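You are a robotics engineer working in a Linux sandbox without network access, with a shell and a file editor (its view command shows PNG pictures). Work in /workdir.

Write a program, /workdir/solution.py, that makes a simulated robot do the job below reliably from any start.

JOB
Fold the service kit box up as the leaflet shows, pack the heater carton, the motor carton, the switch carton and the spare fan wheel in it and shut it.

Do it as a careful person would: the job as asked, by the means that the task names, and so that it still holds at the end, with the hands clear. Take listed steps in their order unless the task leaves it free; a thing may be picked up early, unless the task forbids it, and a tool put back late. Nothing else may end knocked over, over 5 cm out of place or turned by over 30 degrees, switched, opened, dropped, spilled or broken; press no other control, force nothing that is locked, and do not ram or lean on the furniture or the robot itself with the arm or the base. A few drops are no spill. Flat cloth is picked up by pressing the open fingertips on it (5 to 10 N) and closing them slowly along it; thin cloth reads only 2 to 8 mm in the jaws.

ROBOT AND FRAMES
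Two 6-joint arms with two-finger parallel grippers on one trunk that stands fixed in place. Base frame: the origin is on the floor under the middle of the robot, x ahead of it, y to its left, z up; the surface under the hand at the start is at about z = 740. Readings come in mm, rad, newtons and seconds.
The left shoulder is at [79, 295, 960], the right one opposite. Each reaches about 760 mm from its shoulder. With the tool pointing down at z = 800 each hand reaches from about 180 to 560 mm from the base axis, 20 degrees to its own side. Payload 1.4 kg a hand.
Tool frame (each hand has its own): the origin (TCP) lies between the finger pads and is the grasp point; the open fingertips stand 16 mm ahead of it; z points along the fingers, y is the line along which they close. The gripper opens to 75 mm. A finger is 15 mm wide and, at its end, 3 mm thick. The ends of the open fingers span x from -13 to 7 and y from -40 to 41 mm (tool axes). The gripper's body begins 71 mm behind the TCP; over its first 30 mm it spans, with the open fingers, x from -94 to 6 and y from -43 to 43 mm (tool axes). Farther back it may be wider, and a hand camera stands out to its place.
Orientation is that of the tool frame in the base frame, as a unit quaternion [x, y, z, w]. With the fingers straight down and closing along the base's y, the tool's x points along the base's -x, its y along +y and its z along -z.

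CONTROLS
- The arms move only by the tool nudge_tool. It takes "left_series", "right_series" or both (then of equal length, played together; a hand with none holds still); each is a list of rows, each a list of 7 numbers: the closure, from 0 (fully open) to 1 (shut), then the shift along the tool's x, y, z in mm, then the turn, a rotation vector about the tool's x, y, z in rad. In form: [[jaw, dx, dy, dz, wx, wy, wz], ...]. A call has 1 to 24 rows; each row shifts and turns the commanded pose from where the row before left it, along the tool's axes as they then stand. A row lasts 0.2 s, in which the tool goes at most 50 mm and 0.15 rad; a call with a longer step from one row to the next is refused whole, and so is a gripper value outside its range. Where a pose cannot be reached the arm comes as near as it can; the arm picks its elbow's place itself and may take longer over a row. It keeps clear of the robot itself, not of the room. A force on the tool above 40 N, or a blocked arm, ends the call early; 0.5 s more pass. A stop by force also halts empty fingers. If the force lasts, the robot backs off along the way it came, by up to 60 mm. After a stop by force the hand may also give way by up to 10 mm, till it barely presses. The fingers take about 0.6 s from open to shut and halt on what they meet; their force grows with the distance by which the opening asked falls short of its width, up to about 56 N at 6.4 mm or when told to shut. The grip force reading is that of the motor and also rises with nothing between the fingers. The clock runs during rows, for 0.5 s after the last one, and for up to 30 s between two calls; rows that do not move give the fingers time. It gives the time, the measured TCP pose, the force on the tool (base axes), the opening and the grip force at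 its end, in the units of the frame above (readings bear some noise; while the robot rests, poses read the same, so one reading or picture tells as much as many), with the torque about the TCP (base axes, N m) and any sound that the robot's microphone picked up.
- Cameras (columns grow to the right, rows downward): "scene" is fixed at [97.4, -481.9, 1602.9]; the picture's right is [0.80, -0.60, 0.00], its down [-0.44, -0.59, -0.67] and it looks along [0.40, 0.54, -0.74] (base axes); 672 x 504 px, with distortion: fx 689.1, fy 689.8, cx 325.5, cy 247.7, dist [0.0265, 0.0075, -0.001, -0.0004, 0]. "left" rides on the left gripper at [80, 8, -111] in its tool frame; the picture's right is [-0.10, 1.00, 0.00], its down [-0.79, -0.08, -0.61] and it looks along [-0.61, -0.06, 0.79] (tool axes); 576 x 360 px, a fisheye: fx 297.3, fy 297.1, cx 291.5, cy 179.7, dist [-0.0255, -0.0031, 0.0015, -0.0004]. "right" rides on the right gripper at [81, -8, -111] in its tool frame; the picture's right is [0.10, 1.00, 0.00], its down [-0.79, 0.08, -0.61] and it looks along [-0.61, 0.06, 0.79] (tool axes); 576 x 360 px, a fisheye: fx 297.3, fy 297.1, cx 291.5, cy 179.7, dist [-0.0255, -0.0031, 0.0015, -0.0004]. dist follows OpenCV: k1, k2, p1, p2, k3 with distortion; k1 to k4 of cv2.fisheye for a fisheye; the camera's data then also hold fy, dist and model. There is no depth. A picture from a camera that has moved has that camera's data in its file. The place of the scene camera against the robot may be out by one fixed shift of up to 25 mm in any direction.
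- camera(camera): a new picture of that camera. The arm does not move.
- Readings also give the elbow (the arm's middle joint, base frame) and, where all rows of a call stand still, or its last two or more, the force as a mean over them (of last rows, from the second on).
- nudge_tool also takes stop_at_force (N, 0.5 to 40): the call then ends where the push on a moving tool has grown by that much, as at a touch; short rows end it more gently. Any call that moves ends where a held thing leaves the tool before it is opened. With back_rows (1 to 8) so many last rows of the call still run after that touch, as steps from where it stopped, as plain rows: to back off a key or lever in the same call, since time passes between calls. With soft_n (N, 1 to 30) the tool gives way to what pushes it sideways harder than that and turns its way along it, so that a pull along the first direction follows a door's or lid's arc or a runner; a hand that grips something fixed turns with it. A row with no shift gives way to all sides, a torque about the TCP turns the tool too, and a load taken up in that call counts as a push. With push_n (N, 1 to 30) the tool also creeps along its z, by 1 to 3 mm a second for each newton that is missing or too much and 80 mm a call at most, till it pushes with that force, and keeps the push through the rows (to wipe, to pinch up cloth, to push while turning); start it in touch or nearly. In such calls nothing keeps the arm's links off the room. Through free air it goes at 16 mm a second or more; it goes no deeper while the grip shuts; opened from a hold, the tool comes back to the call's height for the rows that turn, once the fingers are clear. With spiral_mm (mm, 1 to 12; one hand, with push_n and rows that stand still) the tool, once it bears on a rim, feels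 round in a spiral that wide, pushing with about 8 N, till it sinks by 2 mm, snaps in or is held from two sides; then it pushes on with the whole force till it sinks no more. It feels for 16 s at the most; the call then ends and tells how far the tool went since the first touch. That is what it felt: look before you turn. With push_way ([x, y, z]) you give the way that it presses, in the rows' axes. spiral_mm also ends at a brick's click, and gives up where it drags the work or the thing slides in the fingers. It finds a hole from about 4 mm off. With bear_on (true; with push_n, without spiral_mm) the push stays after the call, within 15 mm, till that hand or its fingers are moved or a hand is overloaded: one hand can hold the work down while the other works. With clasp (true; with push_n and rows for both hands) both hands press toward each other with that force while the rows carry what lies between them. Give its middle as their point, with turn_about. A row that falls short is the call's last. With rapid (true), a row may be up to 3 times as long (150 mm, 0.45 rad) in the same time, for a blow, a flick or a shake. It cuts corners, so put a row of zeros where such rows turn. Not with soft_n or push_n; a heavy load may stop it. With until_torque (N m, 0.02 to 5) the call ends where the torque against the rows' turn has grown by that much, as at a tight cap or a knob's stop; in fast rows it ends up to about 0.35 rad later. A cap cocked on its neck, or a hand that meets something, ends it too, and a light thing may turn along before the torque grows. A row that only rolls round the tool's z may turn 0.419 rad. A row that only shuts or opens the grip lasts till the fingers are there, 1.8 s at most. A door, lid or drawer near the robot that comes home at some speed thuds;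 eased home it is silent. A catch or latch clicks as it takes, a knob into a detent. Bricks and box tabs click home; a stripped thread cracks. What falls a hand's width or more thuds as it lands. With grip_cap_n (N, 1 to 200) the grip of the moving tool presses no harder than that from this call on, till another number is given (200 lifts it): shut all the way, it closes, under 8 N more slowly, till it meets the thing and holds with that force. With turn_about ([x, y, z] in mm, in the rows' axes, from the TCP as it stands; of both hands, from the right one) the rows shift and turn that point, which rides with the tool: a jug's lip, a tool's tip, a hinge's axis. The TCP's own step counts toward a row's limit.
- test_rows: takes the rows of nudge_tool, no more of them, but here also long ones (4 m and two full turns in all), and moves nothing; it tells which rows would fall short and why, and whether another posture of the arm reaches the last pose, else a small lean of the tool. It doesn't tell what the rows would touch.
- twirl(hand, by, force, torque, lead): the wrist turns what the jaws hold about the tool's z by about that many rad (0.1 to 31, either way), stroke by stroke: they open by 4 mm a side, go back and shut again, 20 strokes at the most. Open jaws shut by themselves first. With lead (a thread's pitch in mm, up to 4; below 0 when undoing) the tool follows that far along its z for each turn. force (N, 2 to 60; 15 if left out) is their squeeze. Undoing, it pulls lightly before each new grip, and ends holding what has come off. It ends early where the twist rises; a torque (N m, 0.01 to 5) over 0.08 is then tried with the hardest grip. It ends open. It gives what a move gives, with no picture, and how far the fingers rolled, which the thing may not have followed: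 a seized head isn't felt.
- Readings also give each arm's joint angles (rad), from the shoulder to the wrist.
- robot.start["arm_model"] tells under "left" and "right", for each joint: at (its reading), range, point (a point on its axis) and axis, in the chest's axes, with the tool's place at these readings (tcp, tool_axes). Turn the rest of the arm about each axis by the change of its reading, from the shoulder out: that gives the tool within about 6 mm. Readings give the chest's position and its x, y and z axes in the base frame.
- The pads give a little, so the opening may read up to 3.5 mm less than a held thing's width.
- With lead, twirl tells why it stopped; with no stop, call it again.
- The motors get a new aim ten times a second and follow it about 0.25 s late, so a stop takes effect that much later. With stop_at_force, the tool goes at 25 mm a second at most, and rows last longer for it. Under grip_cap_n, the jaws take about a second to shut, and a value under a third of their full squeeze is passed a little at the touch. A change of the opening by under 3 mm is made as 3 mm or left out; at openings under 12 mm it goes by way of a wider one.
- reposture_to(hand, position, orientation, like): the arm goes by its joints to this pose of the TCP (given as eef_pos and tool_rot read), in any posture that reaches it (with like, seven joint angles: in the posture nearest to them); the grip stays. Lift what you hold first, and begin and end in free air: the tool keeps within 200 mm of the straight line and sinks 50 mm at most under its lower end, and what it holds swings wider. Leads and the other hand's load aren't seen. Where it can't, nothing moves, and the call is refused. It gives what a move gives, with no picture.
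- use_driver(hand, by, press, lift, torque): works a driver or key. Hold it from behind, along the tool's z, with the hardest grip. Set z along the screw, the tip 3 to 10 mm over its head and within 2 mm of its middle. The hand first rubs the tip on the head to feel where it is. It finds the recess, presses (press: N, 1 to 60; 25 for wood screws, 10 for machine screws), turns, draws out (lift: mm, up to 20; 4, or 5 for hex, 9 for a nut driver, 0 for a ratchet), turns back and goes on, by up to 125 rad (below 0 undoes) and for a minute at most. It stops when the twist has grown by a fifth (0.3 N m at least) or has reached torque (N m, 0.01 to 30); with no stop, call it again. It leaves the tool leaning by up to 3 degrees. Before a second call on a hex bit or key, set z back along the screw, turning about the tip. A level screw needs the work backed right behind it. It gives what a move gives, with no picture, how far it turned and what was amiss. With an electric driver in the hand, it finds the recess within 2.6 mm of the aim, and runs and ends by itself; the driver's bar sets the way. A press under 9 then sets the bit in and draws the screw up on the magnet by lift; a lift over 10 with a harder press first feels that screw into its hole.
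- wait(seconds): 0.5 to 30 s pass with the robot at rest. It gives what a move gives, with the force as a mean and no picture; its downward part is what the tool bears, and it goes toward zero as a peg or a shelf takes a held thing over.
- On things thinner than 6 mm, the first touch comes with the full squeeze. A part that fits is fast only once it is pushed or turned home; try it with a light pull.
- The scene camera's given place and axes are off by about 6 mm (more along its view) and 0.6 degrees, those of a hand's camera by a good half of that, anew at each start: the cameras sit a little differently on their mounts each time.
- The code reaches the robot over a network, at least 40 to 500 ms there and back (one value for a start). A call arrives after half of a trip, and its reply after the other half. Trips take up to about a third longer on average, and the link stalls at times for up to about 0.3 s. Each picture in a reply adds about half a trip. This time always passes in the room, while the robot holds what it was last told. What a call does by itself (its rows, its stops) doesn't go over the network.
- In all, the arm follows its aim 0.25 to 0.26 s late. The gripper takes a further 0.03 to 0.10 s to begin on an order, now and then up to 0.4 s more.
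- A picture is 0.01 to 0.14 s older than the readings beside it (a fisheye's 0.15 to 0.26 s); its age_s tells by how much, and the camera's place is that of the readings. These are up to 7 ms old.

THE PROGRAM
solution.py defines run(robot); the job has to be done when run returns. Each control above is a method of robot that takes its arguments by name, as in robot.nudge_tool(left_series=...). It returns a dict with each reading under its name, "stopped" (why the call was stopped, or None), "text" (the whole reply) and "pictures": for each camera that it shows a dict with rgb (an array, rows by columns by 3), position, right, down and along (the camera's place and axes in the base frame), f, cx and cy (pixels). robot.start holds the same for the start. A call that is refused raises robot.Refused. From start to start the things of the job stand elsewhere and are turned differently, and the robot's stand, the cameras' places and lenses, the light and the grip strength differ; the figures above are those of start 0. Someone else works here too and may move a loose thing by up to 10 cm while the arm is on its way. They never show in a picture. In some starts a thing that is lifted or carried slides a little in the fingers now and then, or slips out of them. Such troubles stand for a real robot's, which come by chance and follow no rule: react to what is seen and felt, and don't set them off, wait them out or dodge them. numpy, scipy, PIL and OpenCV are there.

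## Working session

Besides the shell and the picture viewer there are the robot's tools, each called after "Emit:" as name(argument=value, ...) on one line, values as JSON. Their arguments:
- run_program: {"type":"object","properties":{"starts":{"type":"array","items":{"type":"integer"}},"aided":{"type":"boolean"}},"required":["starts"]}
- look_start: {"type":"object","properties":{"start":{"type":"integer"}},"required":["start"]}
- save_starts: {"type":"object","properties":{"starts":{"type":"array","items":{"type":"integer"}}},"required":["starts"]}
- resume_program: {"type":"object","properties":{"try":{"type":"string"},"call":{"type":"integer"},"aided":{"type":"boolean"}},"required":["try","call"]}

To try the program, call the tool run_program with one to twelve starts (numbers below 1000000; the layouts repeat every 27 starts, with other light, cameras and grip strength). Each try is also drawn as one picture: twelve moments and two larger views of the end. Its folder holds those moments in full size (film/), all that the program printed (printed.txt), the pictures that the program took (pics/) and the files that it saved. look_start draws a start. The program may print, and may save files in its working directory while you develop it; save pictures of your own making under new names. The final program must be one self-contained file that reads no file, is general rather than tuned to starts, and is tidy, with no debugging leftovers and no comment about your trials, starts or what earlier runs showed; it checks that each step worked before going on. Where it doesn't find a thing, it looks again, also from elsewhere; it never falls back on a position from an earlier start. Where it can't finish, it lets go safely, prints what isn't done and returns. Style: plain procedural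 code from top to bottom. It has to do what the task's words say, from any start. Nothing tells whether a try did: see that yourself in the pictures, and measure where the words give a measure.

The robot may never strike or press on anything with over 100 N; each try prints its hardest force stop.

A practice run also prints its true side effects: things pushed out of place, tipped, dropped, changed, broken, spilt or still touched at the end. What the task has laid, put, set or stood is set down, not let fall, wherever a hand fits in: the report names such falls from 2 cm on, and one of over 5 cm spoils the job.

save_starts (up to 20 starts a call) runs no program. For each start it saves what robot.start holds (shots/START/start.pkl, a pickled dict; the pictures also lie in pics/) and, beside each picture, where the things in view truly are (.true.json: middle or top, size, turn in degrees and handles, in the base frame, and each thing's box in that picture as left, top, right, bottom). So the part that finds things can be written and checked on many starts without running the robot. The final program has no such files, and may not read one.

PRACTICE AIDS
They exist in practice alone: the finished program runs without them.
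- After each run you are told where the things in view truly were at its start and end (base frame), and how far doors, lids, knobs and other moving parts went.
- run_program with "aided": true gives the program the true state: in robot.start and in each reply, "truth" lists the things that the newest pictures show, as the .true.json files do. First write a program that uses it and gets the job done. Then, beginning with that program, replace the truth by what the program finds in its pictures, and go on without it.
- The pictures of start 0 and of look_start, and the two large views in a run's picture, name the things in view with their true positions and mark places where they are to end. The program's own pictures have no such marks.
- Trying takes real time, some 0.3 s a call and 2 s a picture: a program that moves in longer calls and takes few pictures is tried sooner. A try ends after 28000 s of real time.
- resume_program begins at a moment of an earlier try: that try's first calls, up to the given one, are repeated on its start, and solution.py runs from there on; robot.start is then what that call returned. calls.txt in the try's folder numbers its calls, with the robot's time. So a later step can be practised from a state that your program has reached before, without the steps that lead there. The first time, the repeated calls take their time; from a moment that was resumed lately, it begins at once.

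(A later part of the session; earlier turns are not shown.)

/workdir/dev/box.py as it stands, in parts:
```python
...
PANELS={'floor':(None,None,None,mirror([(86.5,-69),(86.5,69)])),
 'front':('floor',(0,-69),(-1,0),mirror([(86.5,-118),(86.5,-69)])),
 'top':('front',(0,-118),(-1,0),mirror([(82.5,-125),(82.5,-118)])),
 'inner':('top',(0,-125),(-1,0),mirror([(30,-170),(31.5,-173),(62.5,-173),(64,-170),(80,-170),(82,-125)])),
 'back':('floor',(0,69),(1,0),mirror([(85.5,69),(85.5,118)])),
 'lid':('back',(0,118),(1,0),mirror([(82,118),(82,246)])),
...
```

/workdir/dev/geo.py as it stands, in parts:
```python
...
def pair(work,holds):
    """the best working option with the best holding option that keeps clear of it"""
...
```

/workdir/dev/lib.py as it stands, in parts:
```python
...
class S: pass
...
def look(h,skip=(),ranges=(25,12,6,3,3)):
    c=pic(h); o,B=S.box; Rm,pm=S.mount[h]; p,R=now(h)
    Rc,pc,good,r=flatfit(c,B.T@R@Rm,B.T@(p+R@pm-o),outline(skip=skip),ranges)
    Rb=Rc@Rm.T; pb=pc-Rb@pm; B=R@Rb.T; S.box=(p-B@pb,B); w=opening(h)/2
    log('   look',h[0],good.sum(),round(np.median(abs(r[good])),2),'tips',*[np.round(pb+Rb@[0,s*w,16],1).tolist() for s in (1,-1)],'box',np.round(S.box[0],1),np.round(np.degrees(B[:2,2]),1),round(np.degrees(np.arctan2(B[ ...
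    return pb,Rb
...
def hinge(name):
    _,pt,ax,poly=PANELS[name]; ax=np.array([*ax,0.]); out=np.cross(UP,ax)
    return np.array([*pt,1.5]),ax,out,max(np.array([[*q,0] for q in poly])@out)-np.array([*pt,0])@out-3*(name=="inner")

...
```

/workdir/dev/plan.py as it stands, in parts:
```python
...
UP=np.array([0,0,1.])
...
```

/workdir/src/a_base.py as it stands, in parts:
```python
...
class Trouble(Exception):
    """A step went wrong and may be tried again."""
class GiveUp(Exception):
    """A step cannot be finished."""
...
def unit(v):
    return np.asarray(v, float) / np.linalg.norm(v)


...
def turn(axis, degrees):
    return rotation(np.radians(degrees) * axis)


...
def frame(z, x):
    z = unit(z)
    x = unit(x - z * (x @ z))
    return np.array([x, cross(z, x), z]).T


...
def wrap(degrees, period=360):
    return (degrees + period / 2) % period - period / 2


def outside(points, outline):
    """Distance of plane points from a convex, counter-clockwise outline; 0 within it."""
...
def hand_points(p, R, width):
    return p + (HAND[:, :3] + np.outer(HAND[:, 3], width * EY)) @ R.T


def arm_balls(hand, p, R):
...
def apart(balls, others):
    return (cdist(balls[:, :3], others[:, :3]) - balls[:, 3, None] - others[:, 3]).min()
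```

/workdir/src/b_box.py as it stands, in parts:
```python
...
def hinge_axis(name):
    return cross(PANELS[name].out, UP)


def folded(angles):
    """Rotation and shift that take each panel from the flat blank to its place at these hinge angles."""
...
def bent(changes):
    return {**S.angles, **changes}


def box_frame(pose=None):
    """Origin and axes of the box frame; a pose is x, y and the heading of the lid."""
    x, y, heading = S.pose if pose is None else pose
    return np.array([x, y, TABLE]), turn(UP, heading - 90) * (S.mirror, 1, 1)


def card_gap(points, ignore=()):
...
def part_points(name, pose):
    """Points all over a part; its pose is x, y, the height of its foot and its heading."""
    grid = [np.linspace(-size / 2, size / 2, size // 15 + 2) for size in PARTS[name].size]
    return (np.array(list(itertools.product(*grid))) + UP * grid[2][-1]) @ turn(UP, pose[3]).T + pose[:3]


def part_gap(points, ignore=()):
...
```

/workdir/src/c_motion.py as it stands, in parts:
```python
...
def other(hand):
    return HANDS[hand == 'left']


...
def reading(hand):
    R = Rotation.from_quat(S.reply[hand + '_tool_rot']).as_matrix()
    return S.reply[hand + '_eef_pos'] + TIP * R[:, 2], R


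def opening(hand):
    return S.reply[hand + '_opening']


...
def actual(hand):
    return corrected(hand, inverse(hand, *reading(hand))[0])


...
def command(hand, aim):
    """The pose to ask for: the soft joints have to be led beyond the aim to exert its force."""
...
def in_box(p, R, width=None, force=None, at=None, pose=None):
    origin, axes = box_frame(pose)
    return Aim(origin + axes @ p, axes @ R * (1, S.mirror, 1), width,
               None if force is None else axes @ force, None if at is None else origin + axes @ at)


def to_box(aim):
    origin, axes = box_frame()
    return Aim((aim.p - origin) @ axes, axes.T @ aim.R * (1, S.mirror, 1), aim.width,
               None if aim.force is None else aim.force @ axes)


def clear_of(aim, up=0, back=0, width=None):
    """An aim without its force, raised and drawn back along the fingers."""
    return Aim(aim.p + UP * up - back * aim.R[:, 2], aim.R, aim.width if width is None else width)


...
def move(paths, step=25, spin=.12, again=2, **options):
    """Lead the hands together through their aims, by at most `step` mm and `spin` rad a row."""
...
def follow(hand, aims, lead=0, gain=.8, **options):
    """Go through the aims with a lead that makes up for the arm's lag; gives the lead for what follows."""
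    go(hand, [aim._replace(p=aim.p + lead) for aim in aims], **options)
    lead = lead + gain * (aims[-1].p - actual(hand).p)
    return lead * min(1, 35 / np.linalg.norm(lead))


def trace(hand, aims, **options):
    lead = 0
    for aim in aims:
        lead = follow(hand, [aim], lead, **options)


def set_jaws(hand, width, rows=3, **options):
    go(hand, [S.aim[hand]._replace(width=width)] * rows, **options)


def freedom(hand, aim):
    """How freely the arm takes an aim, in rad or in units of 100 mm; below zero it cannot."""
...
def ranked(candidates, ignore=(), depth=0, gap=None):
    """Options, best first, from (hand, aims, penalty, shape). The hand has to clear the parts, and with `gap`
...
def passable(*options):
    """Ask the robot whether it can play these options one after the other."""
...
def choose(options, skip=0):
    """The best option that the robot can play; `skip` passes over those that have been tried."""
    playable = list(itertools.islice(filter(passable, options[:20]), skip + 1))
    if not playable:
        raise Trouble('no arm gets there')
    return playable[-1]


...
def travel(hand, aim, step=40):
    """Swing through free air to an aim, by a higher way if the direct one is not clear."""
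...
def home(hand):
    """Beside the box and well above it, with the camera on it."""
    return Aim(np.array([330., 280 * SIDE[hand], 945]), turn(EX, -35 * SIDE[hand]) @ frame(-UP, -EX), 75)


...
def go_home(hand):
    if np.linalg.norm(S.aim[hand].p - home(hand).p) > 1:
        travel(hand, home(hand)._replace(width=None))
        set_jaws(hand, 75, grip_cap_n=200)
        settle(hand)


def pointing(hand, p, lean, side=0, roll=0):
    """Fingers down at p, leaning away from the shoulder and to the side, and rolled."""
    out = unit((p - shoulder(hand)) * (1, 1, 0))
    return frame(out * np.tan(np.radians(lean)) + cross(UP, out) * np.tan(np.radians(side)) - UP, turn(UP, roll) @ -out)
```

```bash
cd /workdir/src; cat > e_fold.py <<'E'
# ---------------------------------------------------------------- trying, checking and trying again

def withdraw(hand):
    """Let go of whatever the hand holds or presses and go home."""
    if S.carried and S.carried[0] == hand:
        set_down(hand)
    if np.linalg.norm(S.aim[hand].p - home(hand).p) > 1:
        here = actual(hand)._replace(width=opening(hand) + 20 * (opening(hand) > 2))
        away = clear_of(here, 60, 30)
        go(hand, [here, here, away if freedom(hand, away) > 0 else clear_of(here, 50)], step=12)
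        go_home(hand)


def back_off():
    for hand in 2 * sorted(HANDS, key=lambda hand: -actual(hand).p[2]):
        try:
            withdraw(hand)
        except Trouble as trouble:
            print(f'The {hand} hand is hindered: {trouble}')


def insist(task, done, act, tries=4):
    """Act until the task is seen to be done. `act` is told how often it has been tried."""
    for tried in range(tries):
        if done():
            return
        try:
            act(tried)
        except Trouble as trouble:
            print(f'Could not {task} this time: {trouble}')
            back_off()
            review(PANELS)
    if not done():
        raise GiveUp(task)


def fold_to(name, least, how, tries=4):
    insist(f'fold the {name}', lambda: S.angles[name] >= least, lambda tried: how(name, tried), tries)


# ---------------------------------------------------------------- holding the blank down and moving it

def hold_aim(hand, spot, shape, press=None, lift=0):
    p = in_box([*spot, CARD], np.eye(3)).p
    R = pointing(hand, p, *shape)
    return Aim(p + UP * (lift + 4 * np.hypot(*R[:2, 2])), R, 0, press and press * unit(.2 * R[:, 2] - UP))


def swept(option):
    aims = [clear_of(aim) for aim in option.aims] + [aim for aim in option.aims if aim.force is not None]
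    return np.vstack([arm_balls(option.hand, *command(option.hand, aim)) for aim in aims])


def with_hold(options, spots, skip=0):
    """Choose one of the options, and press the blank down with the other hand where it is not in the way."""
    lying = [name for name, (R, _) in folded(S.angles).items() if R[2, 2] > cos(12)]
    shapes = list(itertools.product((10, 25, 40), (-40, -20, 0, 20, 40), (0, -55, 55, -105, 105)))
    holds, pairs = {}, []
    for hand in {other(work.hand) for work in options[:30]}:
        found = ranked(((hand, [hold_aim(hand, spot, shape, lift=75), hold_aim(hand, spot, shape, 20)],
                         (shape[0] + abs(shape[1])) / 900 + rank / 200, (spot, shape))
                        for rank, spot in enumerate(spots) for shape in shapes), lying, gap=8)
        holds[hand] = [(hold, swept(hold._replace(aims=hold.aims[1:]))) for hold in found]
    for work in options[:30]:
        balls, scored = swept(work), []
        for hold, held in holds[other(work.hand)]:
            gap = min(70, apart(balls, held))
            score = min(work.score, hold.score, (gap - 15) / 100) + .2 * (work.score + hold.score + gap / 300)
            scored.append((score, hold, work))
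        pairs += sorted(scored, key=lambda pair: -pair[0])[:1]
    pairs.sort(key=lambda pair: -pair[0])
    playable = list(itertools.islice((pair[1:] for pair in pairs[:15] if passable(*pair[1:])), skip + 1))
    if not playable:
        raise Trouble('the two arms do not get there together')
    hold, work = playable[-1]
    travel(hold.hand, hold.aims[0])
    go(hold.hand, [hold_aim(hold.hand, *hold.shape, lift=12)])
    go(hold.hand, [hold_aim(hold.hand, *hold.shape), hold.aims[1]], step=5)
    return work


def finish(hand, unsure=()):
    """Take the working hand and then the holding hand away, and see how the box stands."""
    go_home(hand)
    holder = other(hand)
    if S.aim[holder].force is not None:
        go(holder, [clear_of(S.aim[holder]), clear_of(S.aim[holder], 75)], step=15)
    review(unsure)


def upright(name, lean, flip):
    """Fingers down and closing across the hinge of a panel, leaning along that hinge."""
    return turn(PANELS[name].out, lean) @ frame(-UP, flip * hinge_axis(name))


def on_hinge(name, offset):
    return PANELS[name].hinge + offset * abs(hinge_axis(name))


def wall_aim(pose, angle, name, offset, R, width, lift=0):
    panel = PANELS[name]
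    p = on_hinge(name, offset) + (panel.length - 20) * (cos(angle) * panel.out + sin(angle) * UP)
    return in_box(p + UP * lift, R, width, pose=pose)


def offset_to(goal):
    return np.r_[goal[:2] - S.pose[:2], wrap(goal[2] - S.pose[2])]


def shift_box(goal, tried):
    """Take the box by a standing side and slide it to the goal, or as far toward it as the arm allows."""
    walls = [name for name in SIDES if S.angles[name] > 45]
    shapes = [(name, offset, upright(name, lean, flip), abs(lean) / 300) for name in walls
              for offset in (-20, 20) for lean in (-20, 0, 20) for flip in (1, -1)]

    def plan(share, name, *grip):
        start = wall_aim(S.pose, S.angles[name], name, *grip, 40)
        end = wall_aim(S.pose + share * offset_to(goal), 90, name, *grip, 30)
        return [clear_of(start, back=60), start, end, clear_of(end, back=60)]

    _, hand, aims, (share, *grip) = choose(ranked(
        (hand, plan(share, *shape[:3]), shape[3] + (1 - share) / 2, (share, *shape[:3]))
        for hand in HANDS for shape in shapes for share in (1, .6, .3)), tried // 2)
    travel(hand, aims[0])
    look(hand)
    aims, way = plan(share, *grip), share * offset_to(goal)
    go(hand, aims[:2], step=12)
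    set_jaws(hand, 0, grip_cap_n=200)
    if not 1 < opening(hand) < 8:
        raise Trouble('the side is not between the fingers')
    go(hand, [wall_aim(S.pose + way * k, 90, *grip, 0, 3) for k in np.linspace(0, 1, 5)[1:]], step=12, spin=.08)
    trace(hand, [aims[2]._replace(width=0)] * 2, step=12)
    S.pose = S.pose + way
    set_jaws(hand, 30)
    go(hand, aims[3:], step=12)
    finish(hand, walls)


def work_pose(heading):
    """Where both arms reach the box well: lengthwise in front of the robot and all on the table."""
    return np.array([S.work_x, S.mirror * 45., -S.mirror * heading])


def centre_box(heading, tolerance=18):
    goal = work_pose(heading)
    insist('bring the box in front of the robot', lambda: abs(offset_to(goal) * (1, 1, 3)).max() < tolerance,
           lambda tried: shift_box(goal, tried), 6)


# ---------------------------------------------------------------- raising a panel from the table

def scoop_aim(name, offset, R, inside, tilt, span, press=0, lift=0, width=None, share=0):
    """One fingertip on the card, `inside` from the crease, the other `span` farther out; tilted about the first."""
    out, T = PANELS[name].out, turn(hinge_axis(name), tilt)
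    inner = on_hinge(name, offset) + UP * (CARD / 2 + lift + 6 * abs(R[2, 0])) - out * inside
    R = T @ R
    force = press * unit(.45 * R[:, 2] * (tilt > 10) - UP) if press else None
    return in_box(inner + T @ out * span / 2, R, span if width is None else width, force, inner + T @ out * span * share)


def scoop_options(name, offsets, hands, tilts=(48, 42, 36)):
    length, candidates = PANELS[name].length, []
    for hand, offset, lean, flip, tilt in itertools.product(hands, offsets, range(-30, 31, 6), (1, -1), tilts):
        shape = name, offset, upright(name, lean, flip)
        aims = [scoop_aim(*shape, 10, 0, length + 17, lift=70), scoop_aim(*shape, 0, -3, length, 20),
                scoop_aim(*shape, 0, tilt, length, 16)]
        candidates.append((hand, aims, abs(lean) / 400 + (48 - tilt) / 120, (shape, tilt)))
    return ranked(candidates, [name], depth=41, gap=6)


def ratchet(option, goal, strokes=8):
    """Pinch a panel between its crease and its edge and tilt it up, stroke by stroke, until it stays at `goal`."""
    hand, (shape, tilt) = option.hand, option.shape
    name, length = shape[0], PANELS[shape[0]].length

    def aim(*place, **more):
        return scoop_aim(*shape, *place, **more)

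    travel(hand, option.aims[0])
    look(hand)
    go(hand, [aim(10, 0, length + 17, lift=20)], step=15)
    for _ in range(strokes):
        angle = max(0, S.angles[name])
        if angle >= goal:
            break
        span = length * cos(angle + 3) + CARD * sin(angle)
        go(hand, [aim(8, -3, span + 17, lift=8), aim(8, -3, span + 17), aim(8, -3, span + 17, 20, share=.35)], step=5)
        if angle < 10:
            width = length - 6
            go(hand, [aim(8 - 2 * k, -3, length + 8 - 2 * k, 20, width=length + 9 - 3 * k, share=.35)
                      for k in range(5)], step=2, grip_cap_n=200)
        else:
            width = 0
            go(hand, [aim(2, -3, span + 2, 19, width=0, share=.2)] * 6, step=4, grip_cap_n=15)
            span = opening(hand)
        go(hand, [aim(0, angle, span, press, width=width) for angle, press in ((6, 20), (.55 * tilt, 19), (tilt, 16))],
           step=4, spin=.045)
        span = opening(hand)
        wide = min(length + 17, span + 45)
        go(hand, [aim(0, tilt - 20, span, 8, width=width), aim(0, tilt - 20, span, 2, width=span + 4),
                  aim(5, tilt - 22, wide, lift=6), aim(8, 0, wide, lift=14)], step=8, spin=.07)
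        look(hand, [name])
    go(hand, [clear_of(S.aim[hand], 65)], step=15)
    finish(hand, [name])


# ---------------------------------------------------------------- pushing a raised panel over

def crease_torque(name, angle):
    """What it takes to bend a crease that far, in N mm."""
    length = np.ptp(PANELS[name].outline @ hinge_axis(name)[:2])
    return 2.3 * length * np.radians(min(angle, .35 * angle + 10.4))


def push_aim(name, angles, spot, R, push=0, gap=0, fingers=SHUT_FINGERS):
    """Shut fingers against the outer face of a panel, with their tips at the blank's point `spot`."""
    axes, shift = folded(bent(angles))[name]
    points = np.array([*spot[:2], 0]) + fingers @ R.T @ axes
    points = points[outside(points[:, :2], PANELS[name].outline) < .5]
    touch = points[points[:, 2].argmax()]
    return in_box(shift + axes @ [*spot[:2], -touch[2] - gap], R, 0, axes[:, 2] * push if push else None,
                  shift + axes @ [*touch[:2], 0])


def one_finger(R, direction):
    """The shut fingers' surface without the back of the finger that lies toward `direction`."""
    keep = SHUT_FINGERS[:, 1] * (R[:, 1] @ direction) < 0
    return SHUT_FINGERS * np.c_[np.ones(len(keep)), keep, np.ones(len(keep))]


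def push_shapes(spot, facing, weight):
    """Ways for either hand to point down at a spot: hand, tool axes, penalty. Tool x should lie toward `facing`."""
    p = in_box(spot, np.eye(3)).p
    for hand, lean, side, roll in itertools.product(HANDS, (0, 12, 24), (-15, 0, 15), (0, -50, 50, -100, 100)):
        R = to_box(Aim(p, pointing(hand, p, lean, side, roll))).R
        yield hand, R, (lean + abs(side)) / 200 + weight * (1 - R[:, 0] @ facing)


def push(plan, shapes, spots, tried, unsure, steady=False, **clearance):
    """Hold the blank at one of `spots` and play a plan, which gives the ways in, along and out for a shape."""
    def outline(shape):
        way_in, arc, _ = plan(*shape)
        return [way_in[0], arc[0], arc[len(arc) * 5 // 9], arc[-1]]

    options = ranked(((hand, outline(shape), penalty, shape) for hand, shape, penalty in shapes), **clearance)
    _, hand, aims, shape = with_hold(options, spots, tried)
    travel(hand, aims[0])
    look(hand)
    way_in, arc, way_out = plan(*shape)
    go(hand, way_in, step=12)
    lead = 0
    for first in range(0, len(arc), 2):
        lead = follow(hand, arc[first:first + 2], lead * steady, step=8, spin=.08)
    follow(hand, arc[-1:], lead * steady, step=8)
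    go(hand, way_out, step=12)
    finish(hand, unsure)


def crease_side(name, tried):
    """Push a side far over, so that it springs back to nearly upright."""
    panel, far = PANELS[name], 150
    radius = panel.length - 18

    def plan(offset, R):
        def aim(angle, *load):
            return push_aim(name, {name: angle}, on_hinge(name, offset) + panel.out * radius, R, *load)

        start, rest = S.angles[name], .65 * (far - 16)
        arc = [aim(angle, .85 * crease_torque(name, angle) / np.interp(angle, [90, 115], [panel.length, radius])
                   * min(1, (angle - start) / (.35 * angle + 10.4)))
               for angle in np.linspace(start, far, int((far - start) / 12) + 2)]
        way_out = [aim(far + (rest - far) * k, crease_torque(name, far) / radius * max(0, .8 - k), gap)
                   for k, gap in ((.33, 0), (.66, 2), (1, 10))]
        return [clear_of(aim(start, 0, 12), 70), aim(start, 0, 12)], arc, way_out + [clear_of(way_out[-1], 60)]

    shapes = [(hand, (offset, R), penalty) for offset in (-35, 0, 35)
              for hand, R, penalty in push_shapes(on_hinge(name, offset), -panel.out, .1)]
    across = -panel.out[0]
    spots = [(45 * across, 0), (45 * across, 45), (45 * across, -45), (30 * across, 93), (30 * across, -93)]
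    push(plan, shapes, spots, tried, [name], steady=True)


def nudge_side(name, tried):
    """Stand a side upright again after the work on its ears has let it sag."""
    spot = on_hinge(name, -35) + PANELS[name].out * 32

    def plan(R):
        start, end = (push_aim(name, {name: angle}, spot, R, 0, 12) for angle in (S.angles[name], 78))
        return [clear_of(start, 70), start], [push_aim(name, {name: 92 + 6 * tried}, spot, R, 3)], [end, clear_of(end, 70)]

    shapes = [(hand, (R,), penalty) for hand, R, penalty in push_shapes(spot, UP, 0)]
    push(plan, shapes, [(0, 25), (-30, 25), (30, 25), (0, 60), (0, 93)], 0, [name])


def fold_ear(name, tried, far=145):
    """Swing an ear round, well past the right angle."""
    panel = PANELS[name]
    side = panel.parent

    def plan(R):
        def aim(angle, *load):
            give = np.interp(angle, [0, 30, 90, 150], [0, 6, 0, -6]) * (S.angles['front'] < 60)
            return push_aim(name, {name: angle, side: S.angles[side] + give}, panel.hinge + panel.out * 42, R, *load)

        start = S.angles[name]
        arc = [aim(angle, crease_torque(name, angle) / 42) for angle in np.linspace(start, far, int((far - start) / 15) + 2)]
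        way_out = [aim(far - 25), aim(far - 50, 0, 2), aim(80, 0, 8)]
        return [clear_of(aim(start, 0, 10), 75), aim(start, 0, 10)], arc, way_out + [clear_of(way_out[-1], 70)]

    corner = np.sign(panel.hinge) * (86.5, 65.5, 0)
    shapes = [(hand, (R,), penalty) for hand, R, penalty in push_shapes(corner, -np.sign(corner) * (.2, 1, 0), .15)]
    away = -panel.out[1]
    spots = [(0, 35 * away), (45, 35 * away), (-45, 35 * away), (0, 0)]
    push(plan, shapes, [(0, 93 * away)] * (away > 0 or S.angles['front'] < 20) + spots, tried, [name, side])


def iron_wing(name, tried):
    """Lay a wing flat on the lid, so that it springs back to just over upright and slips into the tray."""
    panel, far = PANELS[name], 178
    axis = hinge_axis(name)

    def plan(offset, side, roll, most):
        start = S.angles[name]

        def aim(angle, load=0, gap=0, back=0):
            lean = np.interp(angle, [70, 110, 150], [-5, most / 3, most] if abs(roll) < 50 else [10, .6 * most, most])
            R = turn(axis, lean) @ turn(panel.out, side) @ turn(UP, roll) @ frame(-UP, panel.out)
            radius = np.interp(angle, [70, 150, 178], [15, 17, 23])
            force = (crease_torque(name, angle) / np.interp(angle, [140, 165], [panel.length, radius])
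                     * min(1, (angle - start) / (.4 * angle + 8.4)))
            return push_aim(name, {name: angle, 'back': back, 'lid': 0}, on_hinge(name, offset) + panel.out * radius,
                            R, force * load, gap)

        first, last = aim(start, 0, 12, S.angles['back']), aim(95, 0, 14, 8)
        return ([clear_of(first, 65), first, aim(start, back=S.angles['back'] / 2), aim(start)],
                [aim(angle, 1) for angle in np.linspace(start, far, 9)],
                [aim(155, .5), aim(135, .3, 1), aim(115, .1, 4), last, clear_of(last, 60)])

    rolls = [(roll, most, abs(roll) / 300 + (32 - most) / 150) for roll in (-30, 0, 30) for most in (32, 24)]
    rolls += [(roll, most, .03 + (50 - most) / 150) for roll in (-105, -90, 90, 105) for most in (50, 44)]
    shapes = [(S.lid_hand, (offset, side, roll, most), abs(side) / 200 + penalty)
              for offset in (0, 14) for side in (-20, -10, 0, 10, 20) for roll, most, penalty in rolls]
    push(plan, shapes, TRAY_SPOTS, tried, [name, 'flap'], ignore=(name, 'lid'), gap=5)


TRAY_SPOTS = [(0, -35), (-40, -35), (40, -35)]


# ---------------------------------------------------------------- the front wall

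ROLL_X = 58  # where along the wall the fingers work, so that the gripper's body comes to lie over the other tab


def roll_aims(R0):
    """The way that stands the front wall up and tips its inner half over the ears."""
    aims, start = [], S.angles['inner'] + S.angles['top']
    for front, top, inner, radius, tilt, width in (
            (0, 0, start, 34, 45, 0), (15, 7, start + 16, 29, 45, 0), (35, 10, 50, 24, 45, 0), (55, 11, 52, 22, 45, 0),
            (73, 11, 54, 22, 45, 14), (84, 12, 60, 24, 38, 46), (86, 12, 74, 31, 26, -5), (87, 12, 86, 37, 14, -3)):
        T = turn(EX, tilt)
        force = .45 * crease_torque('inner', inner) / radius
        if top + inner < 80:
            force = min(force, crease_torque('front', front) / (radius + 7 + 49 * cos(top + inner)))
        p, R, _, force, _ = to_box(push_aim(
            'inner', {'front': front, 'top': top, 'inner': inner}, (ROLL_X, -125 - radius), T @ R0, force,
            fingers=SHUT_FINGERS if width >= 0 else one_finger(R0, -EY)))
        if width < 0:  # the other finger comes down that far outside the front wall
            width = (p[1] + 70.5 - width) / cos(tilt)
            force[1] = max(force[1], 0) + 2
        aims.append(in_box(p - T @ EY * width / 2, R, width, force, p))
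    return aims


def straddle_aim(R0, top, slope, press, gap, tilt=0, width=None):
    """One fingertip on the inner wall, which slopes down into the tray; the other outside the front wall."""
    T = turn(EX, tilt)
    p = np.array([ROLL_X, -69 + 7 * sin(top) + 38 * cos(slope) + 1.5 * sin(slope),
                  50.5 + 7 * cos(top) - 38 * sin(slope) + 1.5 * cos(slope)])
    span = (p[1] + 70.5 + gap) / cos(tilt)
    return in_box(p - T @ EY * span / 2, T @ R0, span if width is None else width, -UP * press, p)


def heel_aim(lean, height, width, press=0):
    """Fingers astride the doubled wall, leaning so far that the heel of the gripper bears on its top."""
    R, p = upright('inner', lean, -1), np.array([ROLL_X, -65, height])
    return in_box(p, R, width, -UP * press if press else None, p + R @ [-90, 0, -87])


def roll_front_wall(tried):
    """Stand the front wall up, roll its inner half over the ears and press until the tabs click into the slots."""
    hand, R0 = other(S.lid_hand), upright('inner', 16, -1)

    def way_in():
        first = to_box(roll_aims(R0)[0])
        first = in_box(first.p - 18 * EY, first.R, 0)
        return [clear_of(first, 60), first]

    outline = way_in() + roll_aims(R0)[3::2] + [heel_aim(27, 17, 13, 27)]
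    with_hold([Option(.2, hand, outline, None)], [(0, 25), (0, 10), (-30, 25), (30, 25), (-30, 45), (0, 45)])
    travel(hand, way_in()[0])
    look(hand)
    go(hand, way_in(), step=8)
    trace(hand, roll_aims(R0), gain=.7, step=6, spin=.08, grip_cap_n=200)
    for press in ((8, 15, 12, 3, 10), (8, 22, 20, 3, 5), (10, 32, 22, 3), (14, 45, 22, 2), (14, 45, 27, 2)):
        go(hand, [straddle_aim(R0, *press)] * 3, step=4, spin=.06)
        if actual(hand).p[2] < TABLE + 36:
            break
    go(hand, [straddle_aim(R0, 25, 68, 6, 1, width=0)] * 3, step=4, spin=.06)
    if opening(hand) > 14:
        raise Trouble('the inner wall did not come down')
    go(hand, [heel_aim(16, 22, 13)] * 3 + [heel_aim(27, 22, 13)] * 3, step=4, spin=.06)
    S.clicked = False
    for press in (14, 26):
        go(hand, [heel_aim(27, 17, 13, press)] * 5, step=4, spin=.06)
    extra = 2
    for _ in range(10):
        go(hand, [heel_aim(27, 17, 8, 27)] * 5, step=4, spin=.06)
        go(hand, [heel_aim(27, 17, 13, 27)] * 5, step=4, spin=.06)
        extra -= S.clicked
        if not extra:
            break
    S.latched = S.clicked
    go(hand, [heel_aim(27, 23, 13), heel_aim(27, 23, 30), clear_of(heel_aim(27, 23, 30), 60, 20)], step=8)
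    S.angles.update(dict.fromkeys(['front', 'top', 'inner'] + SIDES + FRONT_EARS, 89) if S.latched else {})
    finish(hand, [] if S.latched else ['front', 'inner'] + SIDES + FRONT_EARS)


# ---------------------------------------------------------------- the back wall

def tip_aim(offset, R0, angle, width, press=0):
    """The fingers round the front wall of the tray, which is tipped by `angle` about the back wall's crease."""
    T, crease = turn(EX, -angle), on_hinge('back', offset)
    return in_box(crease + T @ [0, -134.5, 24], T @ R0, width, -UP * press if press else None, crease)


def crease_back_wall(tried):
    """Fold the back wall by tipping the tray up onto it and down again, with the table holding the lid."""
    shapes = [(offset, upright('inner', lean, flip), abs(lean) / 500)
              for offset in (0, -45, 45) for lean in range(-32, 33, 8) for flip in (1, -1)]
    candidates = [(S.lid_hand, [clear_of(tip_aim(offset, R0, 0, 36), back=60), tip_aim(offset, R0, 0, 36),
                                tip_aim(offset, R0, 45, 9, 8), tip_aim(offset, R0, 88, 9, 8)],
                   penalty + abs(offset) / 1000, (offset, R0)) for offset, R0, penalty in shapes]
    _, hand, aims, grip = choose(ranked(candidates, ['front', 'top', 'inner'] + FRONT_EARS, gap=6), tried)
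    travel(hand, aims[0])
    look(hand)
    go(hand, [tip_aim(*grip, 0, 36)], step=12)
    set_jaws(hand, 0, 6, grip_cap_n=22)
    if not 5 < opening(hand) < 16:
        raise Trouble('the front wall is not between the fingers')
    go(hand, [tip_aim(*grip, angle, 0, min(8, angle / 4)) for angle in (*range(11, 89, 11), 88)], step=12, spin=.09)
    go(hand, [tip_aim(*grip, angle, 0, 3) for angle in (*range(77, -1, -11), 0)], step=12, spin=.09)
    go(hand, [tip_aim(*grip, 0, width) for width in (0, 20, 36)] + [clear_of(tip_aim(*grip, 0, 36), back=60)], step=12)
    S.angles['back'] = 35
    finish(hand, ['back'])


def flatten_lid(tried):
    """Press the lid down onto the table again, where its wings and its flap can be pinched up."""
    def plan(R):
        def aim(back, press=0, lift=0):
            axes, shift = folded(bent({'back': back, 'lid': 0}))['lid']
            return in_box(shift + axes @ [0, 140, CARD + lift], R, 0, -axes[:, 2] * press if press else None)

        start = S.angles['back']
        arc = [aim(start * k, press) for k, press in ((.7, 2), (.4, 4), (.1, 6), (0, 14))]
        return [clear_of(aim(start, 0, 15), 70), aim(start, 0, 15)], arc, [aim(0), clear_of(aim(0), 80)]

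    shapes = [(hand, (R,), penalty) for hand, R, penalty in push_shapes(np.array([0, 140, 0]), UP, 0)
              if hand == S.lid_hand]
    push(plan, shapes, TRAY_SPOTS, tried, ['back'], ignore=('lid', 'back'), gap=8)


E
cat > f_pack.py <<'E'
# ---------------------------------------------------------------- moving the parts

def grips(name):
    """Ways to take a part: height of the TCP over its foot and tool axes in its frame, width, penalty."""
    length, width, height = PARTS[name].size
    for heading in range(0, 360, 30 if length == width else 180 if length > 60 else 90):
        lengthwise = heading % 180 == 90
        for pitch in range(-60, 61, 15):
            R = turn(UP, heading) @ turn(EY, pitch) @ frame(-UP, EX)
            lowest = min((R @ [x, 0, TIP])[2] for x in (-7, 5))
            yield (max(.35 * height - 2, 4) - lowest, R), length if lengthwise else width, abs(pitch) / 300 + .03 * lengthwise


def grip_aim(pose, grip, width):
    R = turn(UP, pose[3]) @ grip[1]
    return Aim(pose[:3] + UP * grip[0] + TIP * R[:, 2], R, min(75, width))


def carry_options(name, goals, packing=False):
    """`goals` are poses with a penalty each. In the box there is room for the fingers only along its y."""
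    pose, candidates = S.parts[name], []
    for hand, (grip, width, penalty) in itertools.product(HANDS, grips(name)):
        take = grip_aim(pose, grip, width + 30)
        if freedom(hand, take) > 0 and card_gap(hand_points(*take[:3])) > 0:
            for goal, cost in goals:
                put = grip_aim(goal, grip, width + (6 if packing else 20))
                if not packing or abs(to_box(put).R[1, 1]) > .9:
                    candidates.append((hand, [clear_of(take, 40, 35), take, clear_of(put, 80), put], penalty + cost,
                                       (grip, width, goal)))
    return ranked(candidates, list(PARTS) * packing + [name, 'floor'], gap=1 if packing else None)


def set_down(hand):
    """Lower what the hand carries until it rests on what is below, and let go."""
    here, held = actual(hand), S.carried[1]
    S.carried = None
    if opening(hand) > 10:
        drop = (here.p + held @ here.R.T)[:, 2].min() - TABLE
        go(hand, [clear_of(here, -drop)], step=6)
        set_jaws(hand, opening(hand) + 10)


def carry(name, option, packing=False):
    hand, (grip, width, goal) = option.hand, option.shape

    def check_grip():
        if abs(opening(hand) - width + 1.5) > 6:
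            raise Trouble(f'the {name} is not in the fingers')

    travel(hand, option.aims[0])
    for _ in range(3):
        if not see_part(name, [snap(hand)]):
            raise Trouble(f'the {name} is no longer there')
        take = grip_aim(S.parts[name], grip, width + 30)
        if freedom(hand, take) < 0:
            raise Trouble(f'the {name} has been moved')
        if np.linalg.norm(clear_of(take, 40, 35).p - S.aim[hand].p) < 15:
            break
        travel(hand, clear_of(take, 40, 35))
    trace(hand, [clear_of(take, 15, 12), take], step=10)
    set_jaws(hand, 0, 6, grip_cap_n=12)
    check_grip()
    S.carried = hand, (part_points(name, S.parts.pop(name)) - take.p) @ take.R
    go(hand, [clear_of(take, 25, 10, 0)], step=10)
    travel(hand, clear_of(grip_aim(goal, grip, 0), 62 if packing else 25, width=None), step=20)
    check_grip()
    put = grip_aim(goal, grip, 0)
    trace(hand, [clear_of(put, height) for height in (45, 15, 0)[not packing:]], step=8)
    check_grip()
    S.carried, S.parts[name] = None, goal
    set_jaws(hand, width + (6 if packing else 20))
    go(hand, [clear_of(S.aim[hand], 10, 15), clear_of(S.aim[hand], 55, 25)], step=10)
    if not see_part(name, [snap(hand)]):
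        del S.parts[name]
    finish(hand)


def gap_to_blank(points):
    """Distance on the table from all that the flat blank covers on its way to the working place."""
    way = offset_to(work_pose(FOLDING))
    gaps = []
    for share in np.linspace(0, 1, 6):
        origin, axes = box_frame(S.pose + way * share)
        gaps += [outside(((points - origin) @ axes)[:, :2], panel.outline).min() for panel in PANELS.values()]
    return min(gaps)


def park(name, tried):
    """Set a part down on a free piece of the table beside the box, where it is easy to take again."""
    goals = []
    for x, y, heading in itertools.product(range(380, 601, 55), range(-450, 451, 50), range(0, 180, 45)):
        goal = np.array([x, y, TABLE, heading])
        points = part_points(name, goal)
        if abs(y) > 200 and table_is_free(points) and part_gap(points, [name]) > 38 and gap_to_blank(points) > 55:
            cost = np.linalg.norm(goal[:2] - S.parts[name][:2]) / 3000 + abs(wrap(heading, 180)) / 900 + abs(x - 470) / 1500
            goals += [(goal, cost), (goal + (0, 0, 0, 180), cost)]
    carry(name, choose(carry_options(name, sorted(goals, key=lambda goal: goal[1])[:80]), tried // 2))


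def clear_table():
    for name in PARTS:
        def move_away(tried):
            find_part(name)
            park(name, tried)

        insist(f'move the {name} out of the way',
               lambda: name in S.parts and gap_to_blank(part_points(name, S.parts[name])) > 40, move_away)


def is_packed(name):
    """Whether a part lies on the floor of the tray, clear of where the wings and the flap come down."""
    if name not in S.parts:
        return False
    origin, axes = box_frame()
    x, y, _ = ((part_points(name, S.parts[name]) - origin) @ axes).T
    slack = 6 * (PARTS[name].size[0] == PARTS[name].size[1])
    return abs(x).max() < 77 + slack and -48 - slack < y.min() and y.max() < 62 + slack


def pack(name, tried):
    find_part(name)
    x, y, heading = PARTS[name].place
    step = 30 if PARTS[name].size[0] == PARTS[name].size[1] else 180
    goals = [(np.r_[in_box([x, y, CARD], np.eye(3)).p, S.pose[2] - 90 + heading + more], 0) for more in range(0, 360, step)]
    options = carry_options(name, goals, packing=True)
    if options and options[0].score > -.1:
        carry(name, choose(options), packing=True)
    else:
        park(name, tried)


# ---------------------------------------------------------------- shutting the lid

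def leaning(lean, side):
    """Fingers down, closing along the box's y, and leaning toward the lid."""
    return turn(EX, lean) @ turn(EY, side) @ frame(-UP, EX)


def fork_aim(side, width):
    """Open fingers astride the front wall: they keep the tray from sliding and tipping."""
    return in_box([0, -64.5, 38], leaning(30, side), width)


def horn_aim(side, y, height, push=0):
    """Shut fingers as a shoehorn that bends the flap in and leads it past the front wall."""
    R = leaning(24, side)
    p = np.array([0, y - 2.5, height - (SHUT_FINGERS @ R[2]).min()])
    return in_box(p, R, 0, EY * push if push else None, p + [0, -3, 18])


def flap_aim(R0, back, lid, flap, width):
    axes, shift = folded(bent({'back': back, 'lid': lid, 'flap': flap}))['flap']
    return in_box(shift + axes @ [0, 268, CARD / 2], axes @ turn(EX, -90) @ R0, width)


def lid_aim(side, back, lid, lean, reach=50, load=1, more=0, gap=0, stop=0):
    """One fingertip on the lid, `reach` from its crease; the other finger behind the back wall."""
    R, across = leaning(-lean, side), turn(EX, -lean) @ EY
    push = load * (380 * np.radians(lid - .6 * max(0, lid - 25) + 7) + more) / reach + .01
    p, _, _, force, _ = to_box(push_aim('lid', {'back': back, 'lid': lid}, (0, 118 + reach), R, push, gap,
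                                        one_finger(R, across)))
    behind = np.array([0, sin(back), -cos(back)])
    width = np.clip((2.5 - (p - PANELS['back'].hinge) @ behind) / (across @ behind), 45, 72)
    return in_box(p + across * width / 2, R, width, force - EY * stop, p + across * width * stop / (push + stop))


def lift_lid(tried):
    """Lift the lid by its flap, so that it stays off the table and a finger gets under it."""
    def plan(R0):
        start = flap_aim(R0, S.angles['back'], S.angles['lid'], S.angles['flap'] + 5, 40)
        return [clear_of(start, back=60), start, flap_aim(R0, 52, 16, 40, 3)]

    _, hand, aims, R0 = choose(ranked((S.lid_hand, plan(R0), abs(lean) / 200, R0) for lean in range(-24, 25, 8)
                                      for R0 in (upright('flap', lean, 1), upright('flap', lean, -1))), tried // 2)
    travel(hand, aims[0])
    look(hand, ['flap'])
    go(hand, plan(R0)[:2], step=12)
    set_jaws(hand, 0, 5, grip_cap_n=40)
    if not 1 < opening(hand) < 8:
        raise Trouble('the flap is not between the fingers')
    go(hand, [flap_aim(R0, *angles, 0) for angles in ((15, 4, 58), (30, 9, 52), (42, 13, 46), (52, 16, 40))],
       step=12, spin=.1)
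    free = flap_aim(R0, 18, 7, 52, 34)
    go(hand, [flap_aim(R0, 38, 12, 50, 0), free._replace(width=0), free, free, clear_of(free, back=60)], step=12, spin=.1)
    S.angles.update(back=20, lid=5)
    look(hand, ['back', 'flap'])


# Back wall, lid, lean of the hand and its reach along the lid, on the way over the tray.
LID_WAY = ((32, 11, 50, 105), (48, 16, 48, 85), (54, 19, 44, 50), (66, 24, 42, 50), (78, 31, 40, 50),
           (87, 40, 40, 50), (89, 52, 38, 50), (89, 61, 36, 50))
# Place and push of the shoehorn, and the lid's angle, as the flap goes in.
TUCK_WAY = ((-72, 70, 1, 65), (-60, 70, 3, 65), (-50, 70, 5, 65), (-49, 68, 5.5, 66), (-49, 57, 5.5, 73), (-49, 46, 5, 79))


def swing_lid_over(tried):
    """Get a finger under the lid and swing it over until its flap hangs above the front wall."""
    def plan(side):
        back, lid = S.angles['back'], S.angles['lid']
        way = [lid_aim(side, max(back, angles[0]), max(lid, angles[1]), *angles[2:])
               for angles in LID_WAY if angles[0] > back + 5]
        touch = lid_aim(side, back, lid, np.interp(back + lid, [40, 90], [52, 44]),
                        np.interp(back + lid, [40, 90], [112, 70]), load=0)
        start = Aim(touch.p + box_frame()[1] @ EY * 40, touch.R, touch.width)
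        return [clear_of(start, 110), start, touch] + way

    _, hand, aims, side = choose(ranked((S.lid_hand, plan(side), abs(side) / 200, side)
                                        for side in (-20, -10, 0, 10, 20)), tried // 2)
    travel(hand, aims[0])
    go(hand, aims[1:2], step=12, grip_cap_n=200)
    go(hand, aims[2:5], step=8)
    for aim in aims[5:]:
        go(hand, [aim] * 2, step=8)
    S.angles.update(back=88, lid=61)
    return side


def shut_lid(tried):
    front, back = other(S.lid_hand), S.lid_hand
    _, _, aims, side = choose(ranked(
        (front, [clear_of(fork_aim(side, 45), back=70), fork_aim(side, 45), horn_aim(side, -125, 80),
                 horn_aim(side, -49, 46, 5)], abs(side) / 200, side) for side in (-20, -10, 0, 10, 20)))
    travel(front, aims[0])
    look(front)
    go(front, [fork_aim(side, 45)], step=10)
    trace(front, [fork_aim(side, 21)] * 2, step=8)
    if S.angles['back'] + S.angles['lid'] < 18:
        lift_lid(tried)
    lid_side = swing_lid_over(tried)
    go(front, [clear_of(S.aim[front], width=30), clear_of(S.aim[front], back=25, width=30), horn_aim(side, -125, 80)], step=8)
    look(front, ['lid', 'flap'])
    go(back, [lid_aim(lid_side, 88, 65, 34)] * 2, step=8)
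    look(front, ['lid'])
    lead = follow(front, [horn_aim(side, -100, 70)], gain=.7, step=8)
    for y, height, push, lid in TUCK_WAY:
        horn = horn_aim(side, y, height, push)
        move({front: [horn._replace(p=horn.p + lead)] * 2,
              back: [lid_aim(lid_side, 88, lid, 34, more=12 * (lid - 65), stop=push / 3)] * 2}, step=6)
        lead = lead + .6 * (horn.p - actual(front).p)
    move({front: [horn_aim(side, -54, 48, 2), horn_aim(side, -62, 62), horn_aim(side, -110, 80)],
          back: [lid_aim(lid_side, 88, 80, 32, more=200)] * 3}, step=6)
    go(back, [lid_aim(lid_side, 89, 88, 28, more=200)] * 3, step=6)
    away = lid_aim(lid_side, 89, 90, 28, load=0, gap=30)
    go(back, [lid_aim(lid_side, 89, 90, 28, load=0), away, clear_of(away, 60)], step=6)
    S.angles.update(back=88, lid=90, flap=86)
    go_home(back)
    review(['back', 'lid'])


def is_shut():
    return S.angles['back'] > 80 and S.angles['back'] + S.angles['lid'] > 172


E
cat > g_run.py <<'E'
# ---------------------------------------------------------------- the job

FOLDING, SHUTTING = 81, 89  # how far the lid is turned from straight ahead for the tray, and for the work on the lid


def begin(robot):
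    S.robot, S.reply, S.carried, S.clicked, S.latched = robot, robot.start, None, False, False
    S.errors = {hand: np.zeros(9) for hand in HANDS}
    S.sent = {hand: reading(hand) for hand in HANDS}
    S.aim = {hand: Aim(*reading(hand), 75) for hand in HANDS}
    S.jaws = dict.fromkeys(HANDS, 0.)
    S.mount = {hand: given_mount(hand) for hand in HANDS}
    S.pose, S.mirror, S.angles, S.parts = np.array([450., 0, -90]), 1, dict.fromkeys(PANELS, 0.), {}


def raise_side(name, tried):
    ratchet(choose(scoop_options(name, (0, -35, 35), HANDS), tried), 60)


def raise_inner_wall(name, tried):
    ratchet(choose(scoop_options(name, (0, -15, 15), HANDS, (42, 36)), tried), 24)


def raise_lid_panel(name, tried):
    offsets = (0, -35, 35) if name == 'flap' else (0, 14)
    ratchet(with_hold(scoop_options(name, offsets, [S.lid_hand]), TRAY_SPOTS, tried), 58)


def raise_first_side():
    """The first side is the handle by which the blank is brought to the working place."""
    scores = [max([-1] + [option.score for option in scoop_options(name, (0, -35, 35), HANDS)]) for name in SIDES]
    fold_to(SIDES[np.argmax(scores)], 52, raise_side)
    centre_box(FOLDING)


def fold_sides():
    fold_to('inner', 20, raise_inner_wall)  # later the ears would be in the gripper's way
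    for name in SIDES:
        fold_to(name, 52, raise_side)
    centre_box(FOLDING, 25)
    for name in SIDES:
        crease_side(name, 0)
        fold_to(name, 72, crease_side)


def fold_ears():
    for name in BACK_EARS + FRONT_EARS:
        fold_to(name, 70, fold_ear)
    for name in SIDES:
        fold_to(name, 76, nudge_side)


def fold_front_wall():
    insist('lock the front wall', lambda: S.latched, roll_front_wall)
    centre_box(SHUTTING, 12)
    for name in BACK_EARS:
        fold_to(name, 87, lambda name, tried: fold_ear(name, tried, 172))


def fold_back_wall():
    insist('fold the back wall', lambda: S.angles['back'] > 20, crease_back_wall)
    insist('lay the lid flat', lambda: S.angles['back'] < 9, flatten_lid)
    centre_box(SHUTTING, 12)


def fold_wings_and_flap():
    for name in WINGS + ['flap']:
        fold_to(name, 52, raise_lid_panel)
    centre_box(SHUTTING, 15)
    for name in WINGS:
        fold_to(name, 90, iron_wing)
    fold_to('flap', 46, raise_lid_panel)


def pack_parts():
    for name in PARTS:
        insist(f'pack the {name}', lambda: is_packed(name), lambda tried: pack(name, tried), 7)


def shut_box():
    centre_box(SHUTTING, 25)
    insist('shut the lid', is_shut, shut_lid, 5)


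STEPS = (('find the blank and the parts', survey), ('clear the table round the blank', clear_table),
         ('raise the first side', raise_first_side), ('fold the sides', fold_sides), ('fold the ears', fold_ears),
         ('fold the front wall', fold_front_wall), ('fold the back wall', fold_back_wall),
         ('fold the wings and the flap', fold_wings_and_flap), ('pack the parts', pack_parts), ('shut the box', shut_box))


def run(robot):
    begin(robot)
    for index, (_, step) in enumerate(STEPS):
        try:
            step()
        except (Trouble, GiveUp) as reason:
            back_off()
            print(f'Stopped ({reason}). Not done: ' + ', '.join(task for task, _ in STEPS[index:]) + '.')
            return
    print('The box is folded, packed and shut.')
E
```

```text
(no output)
```

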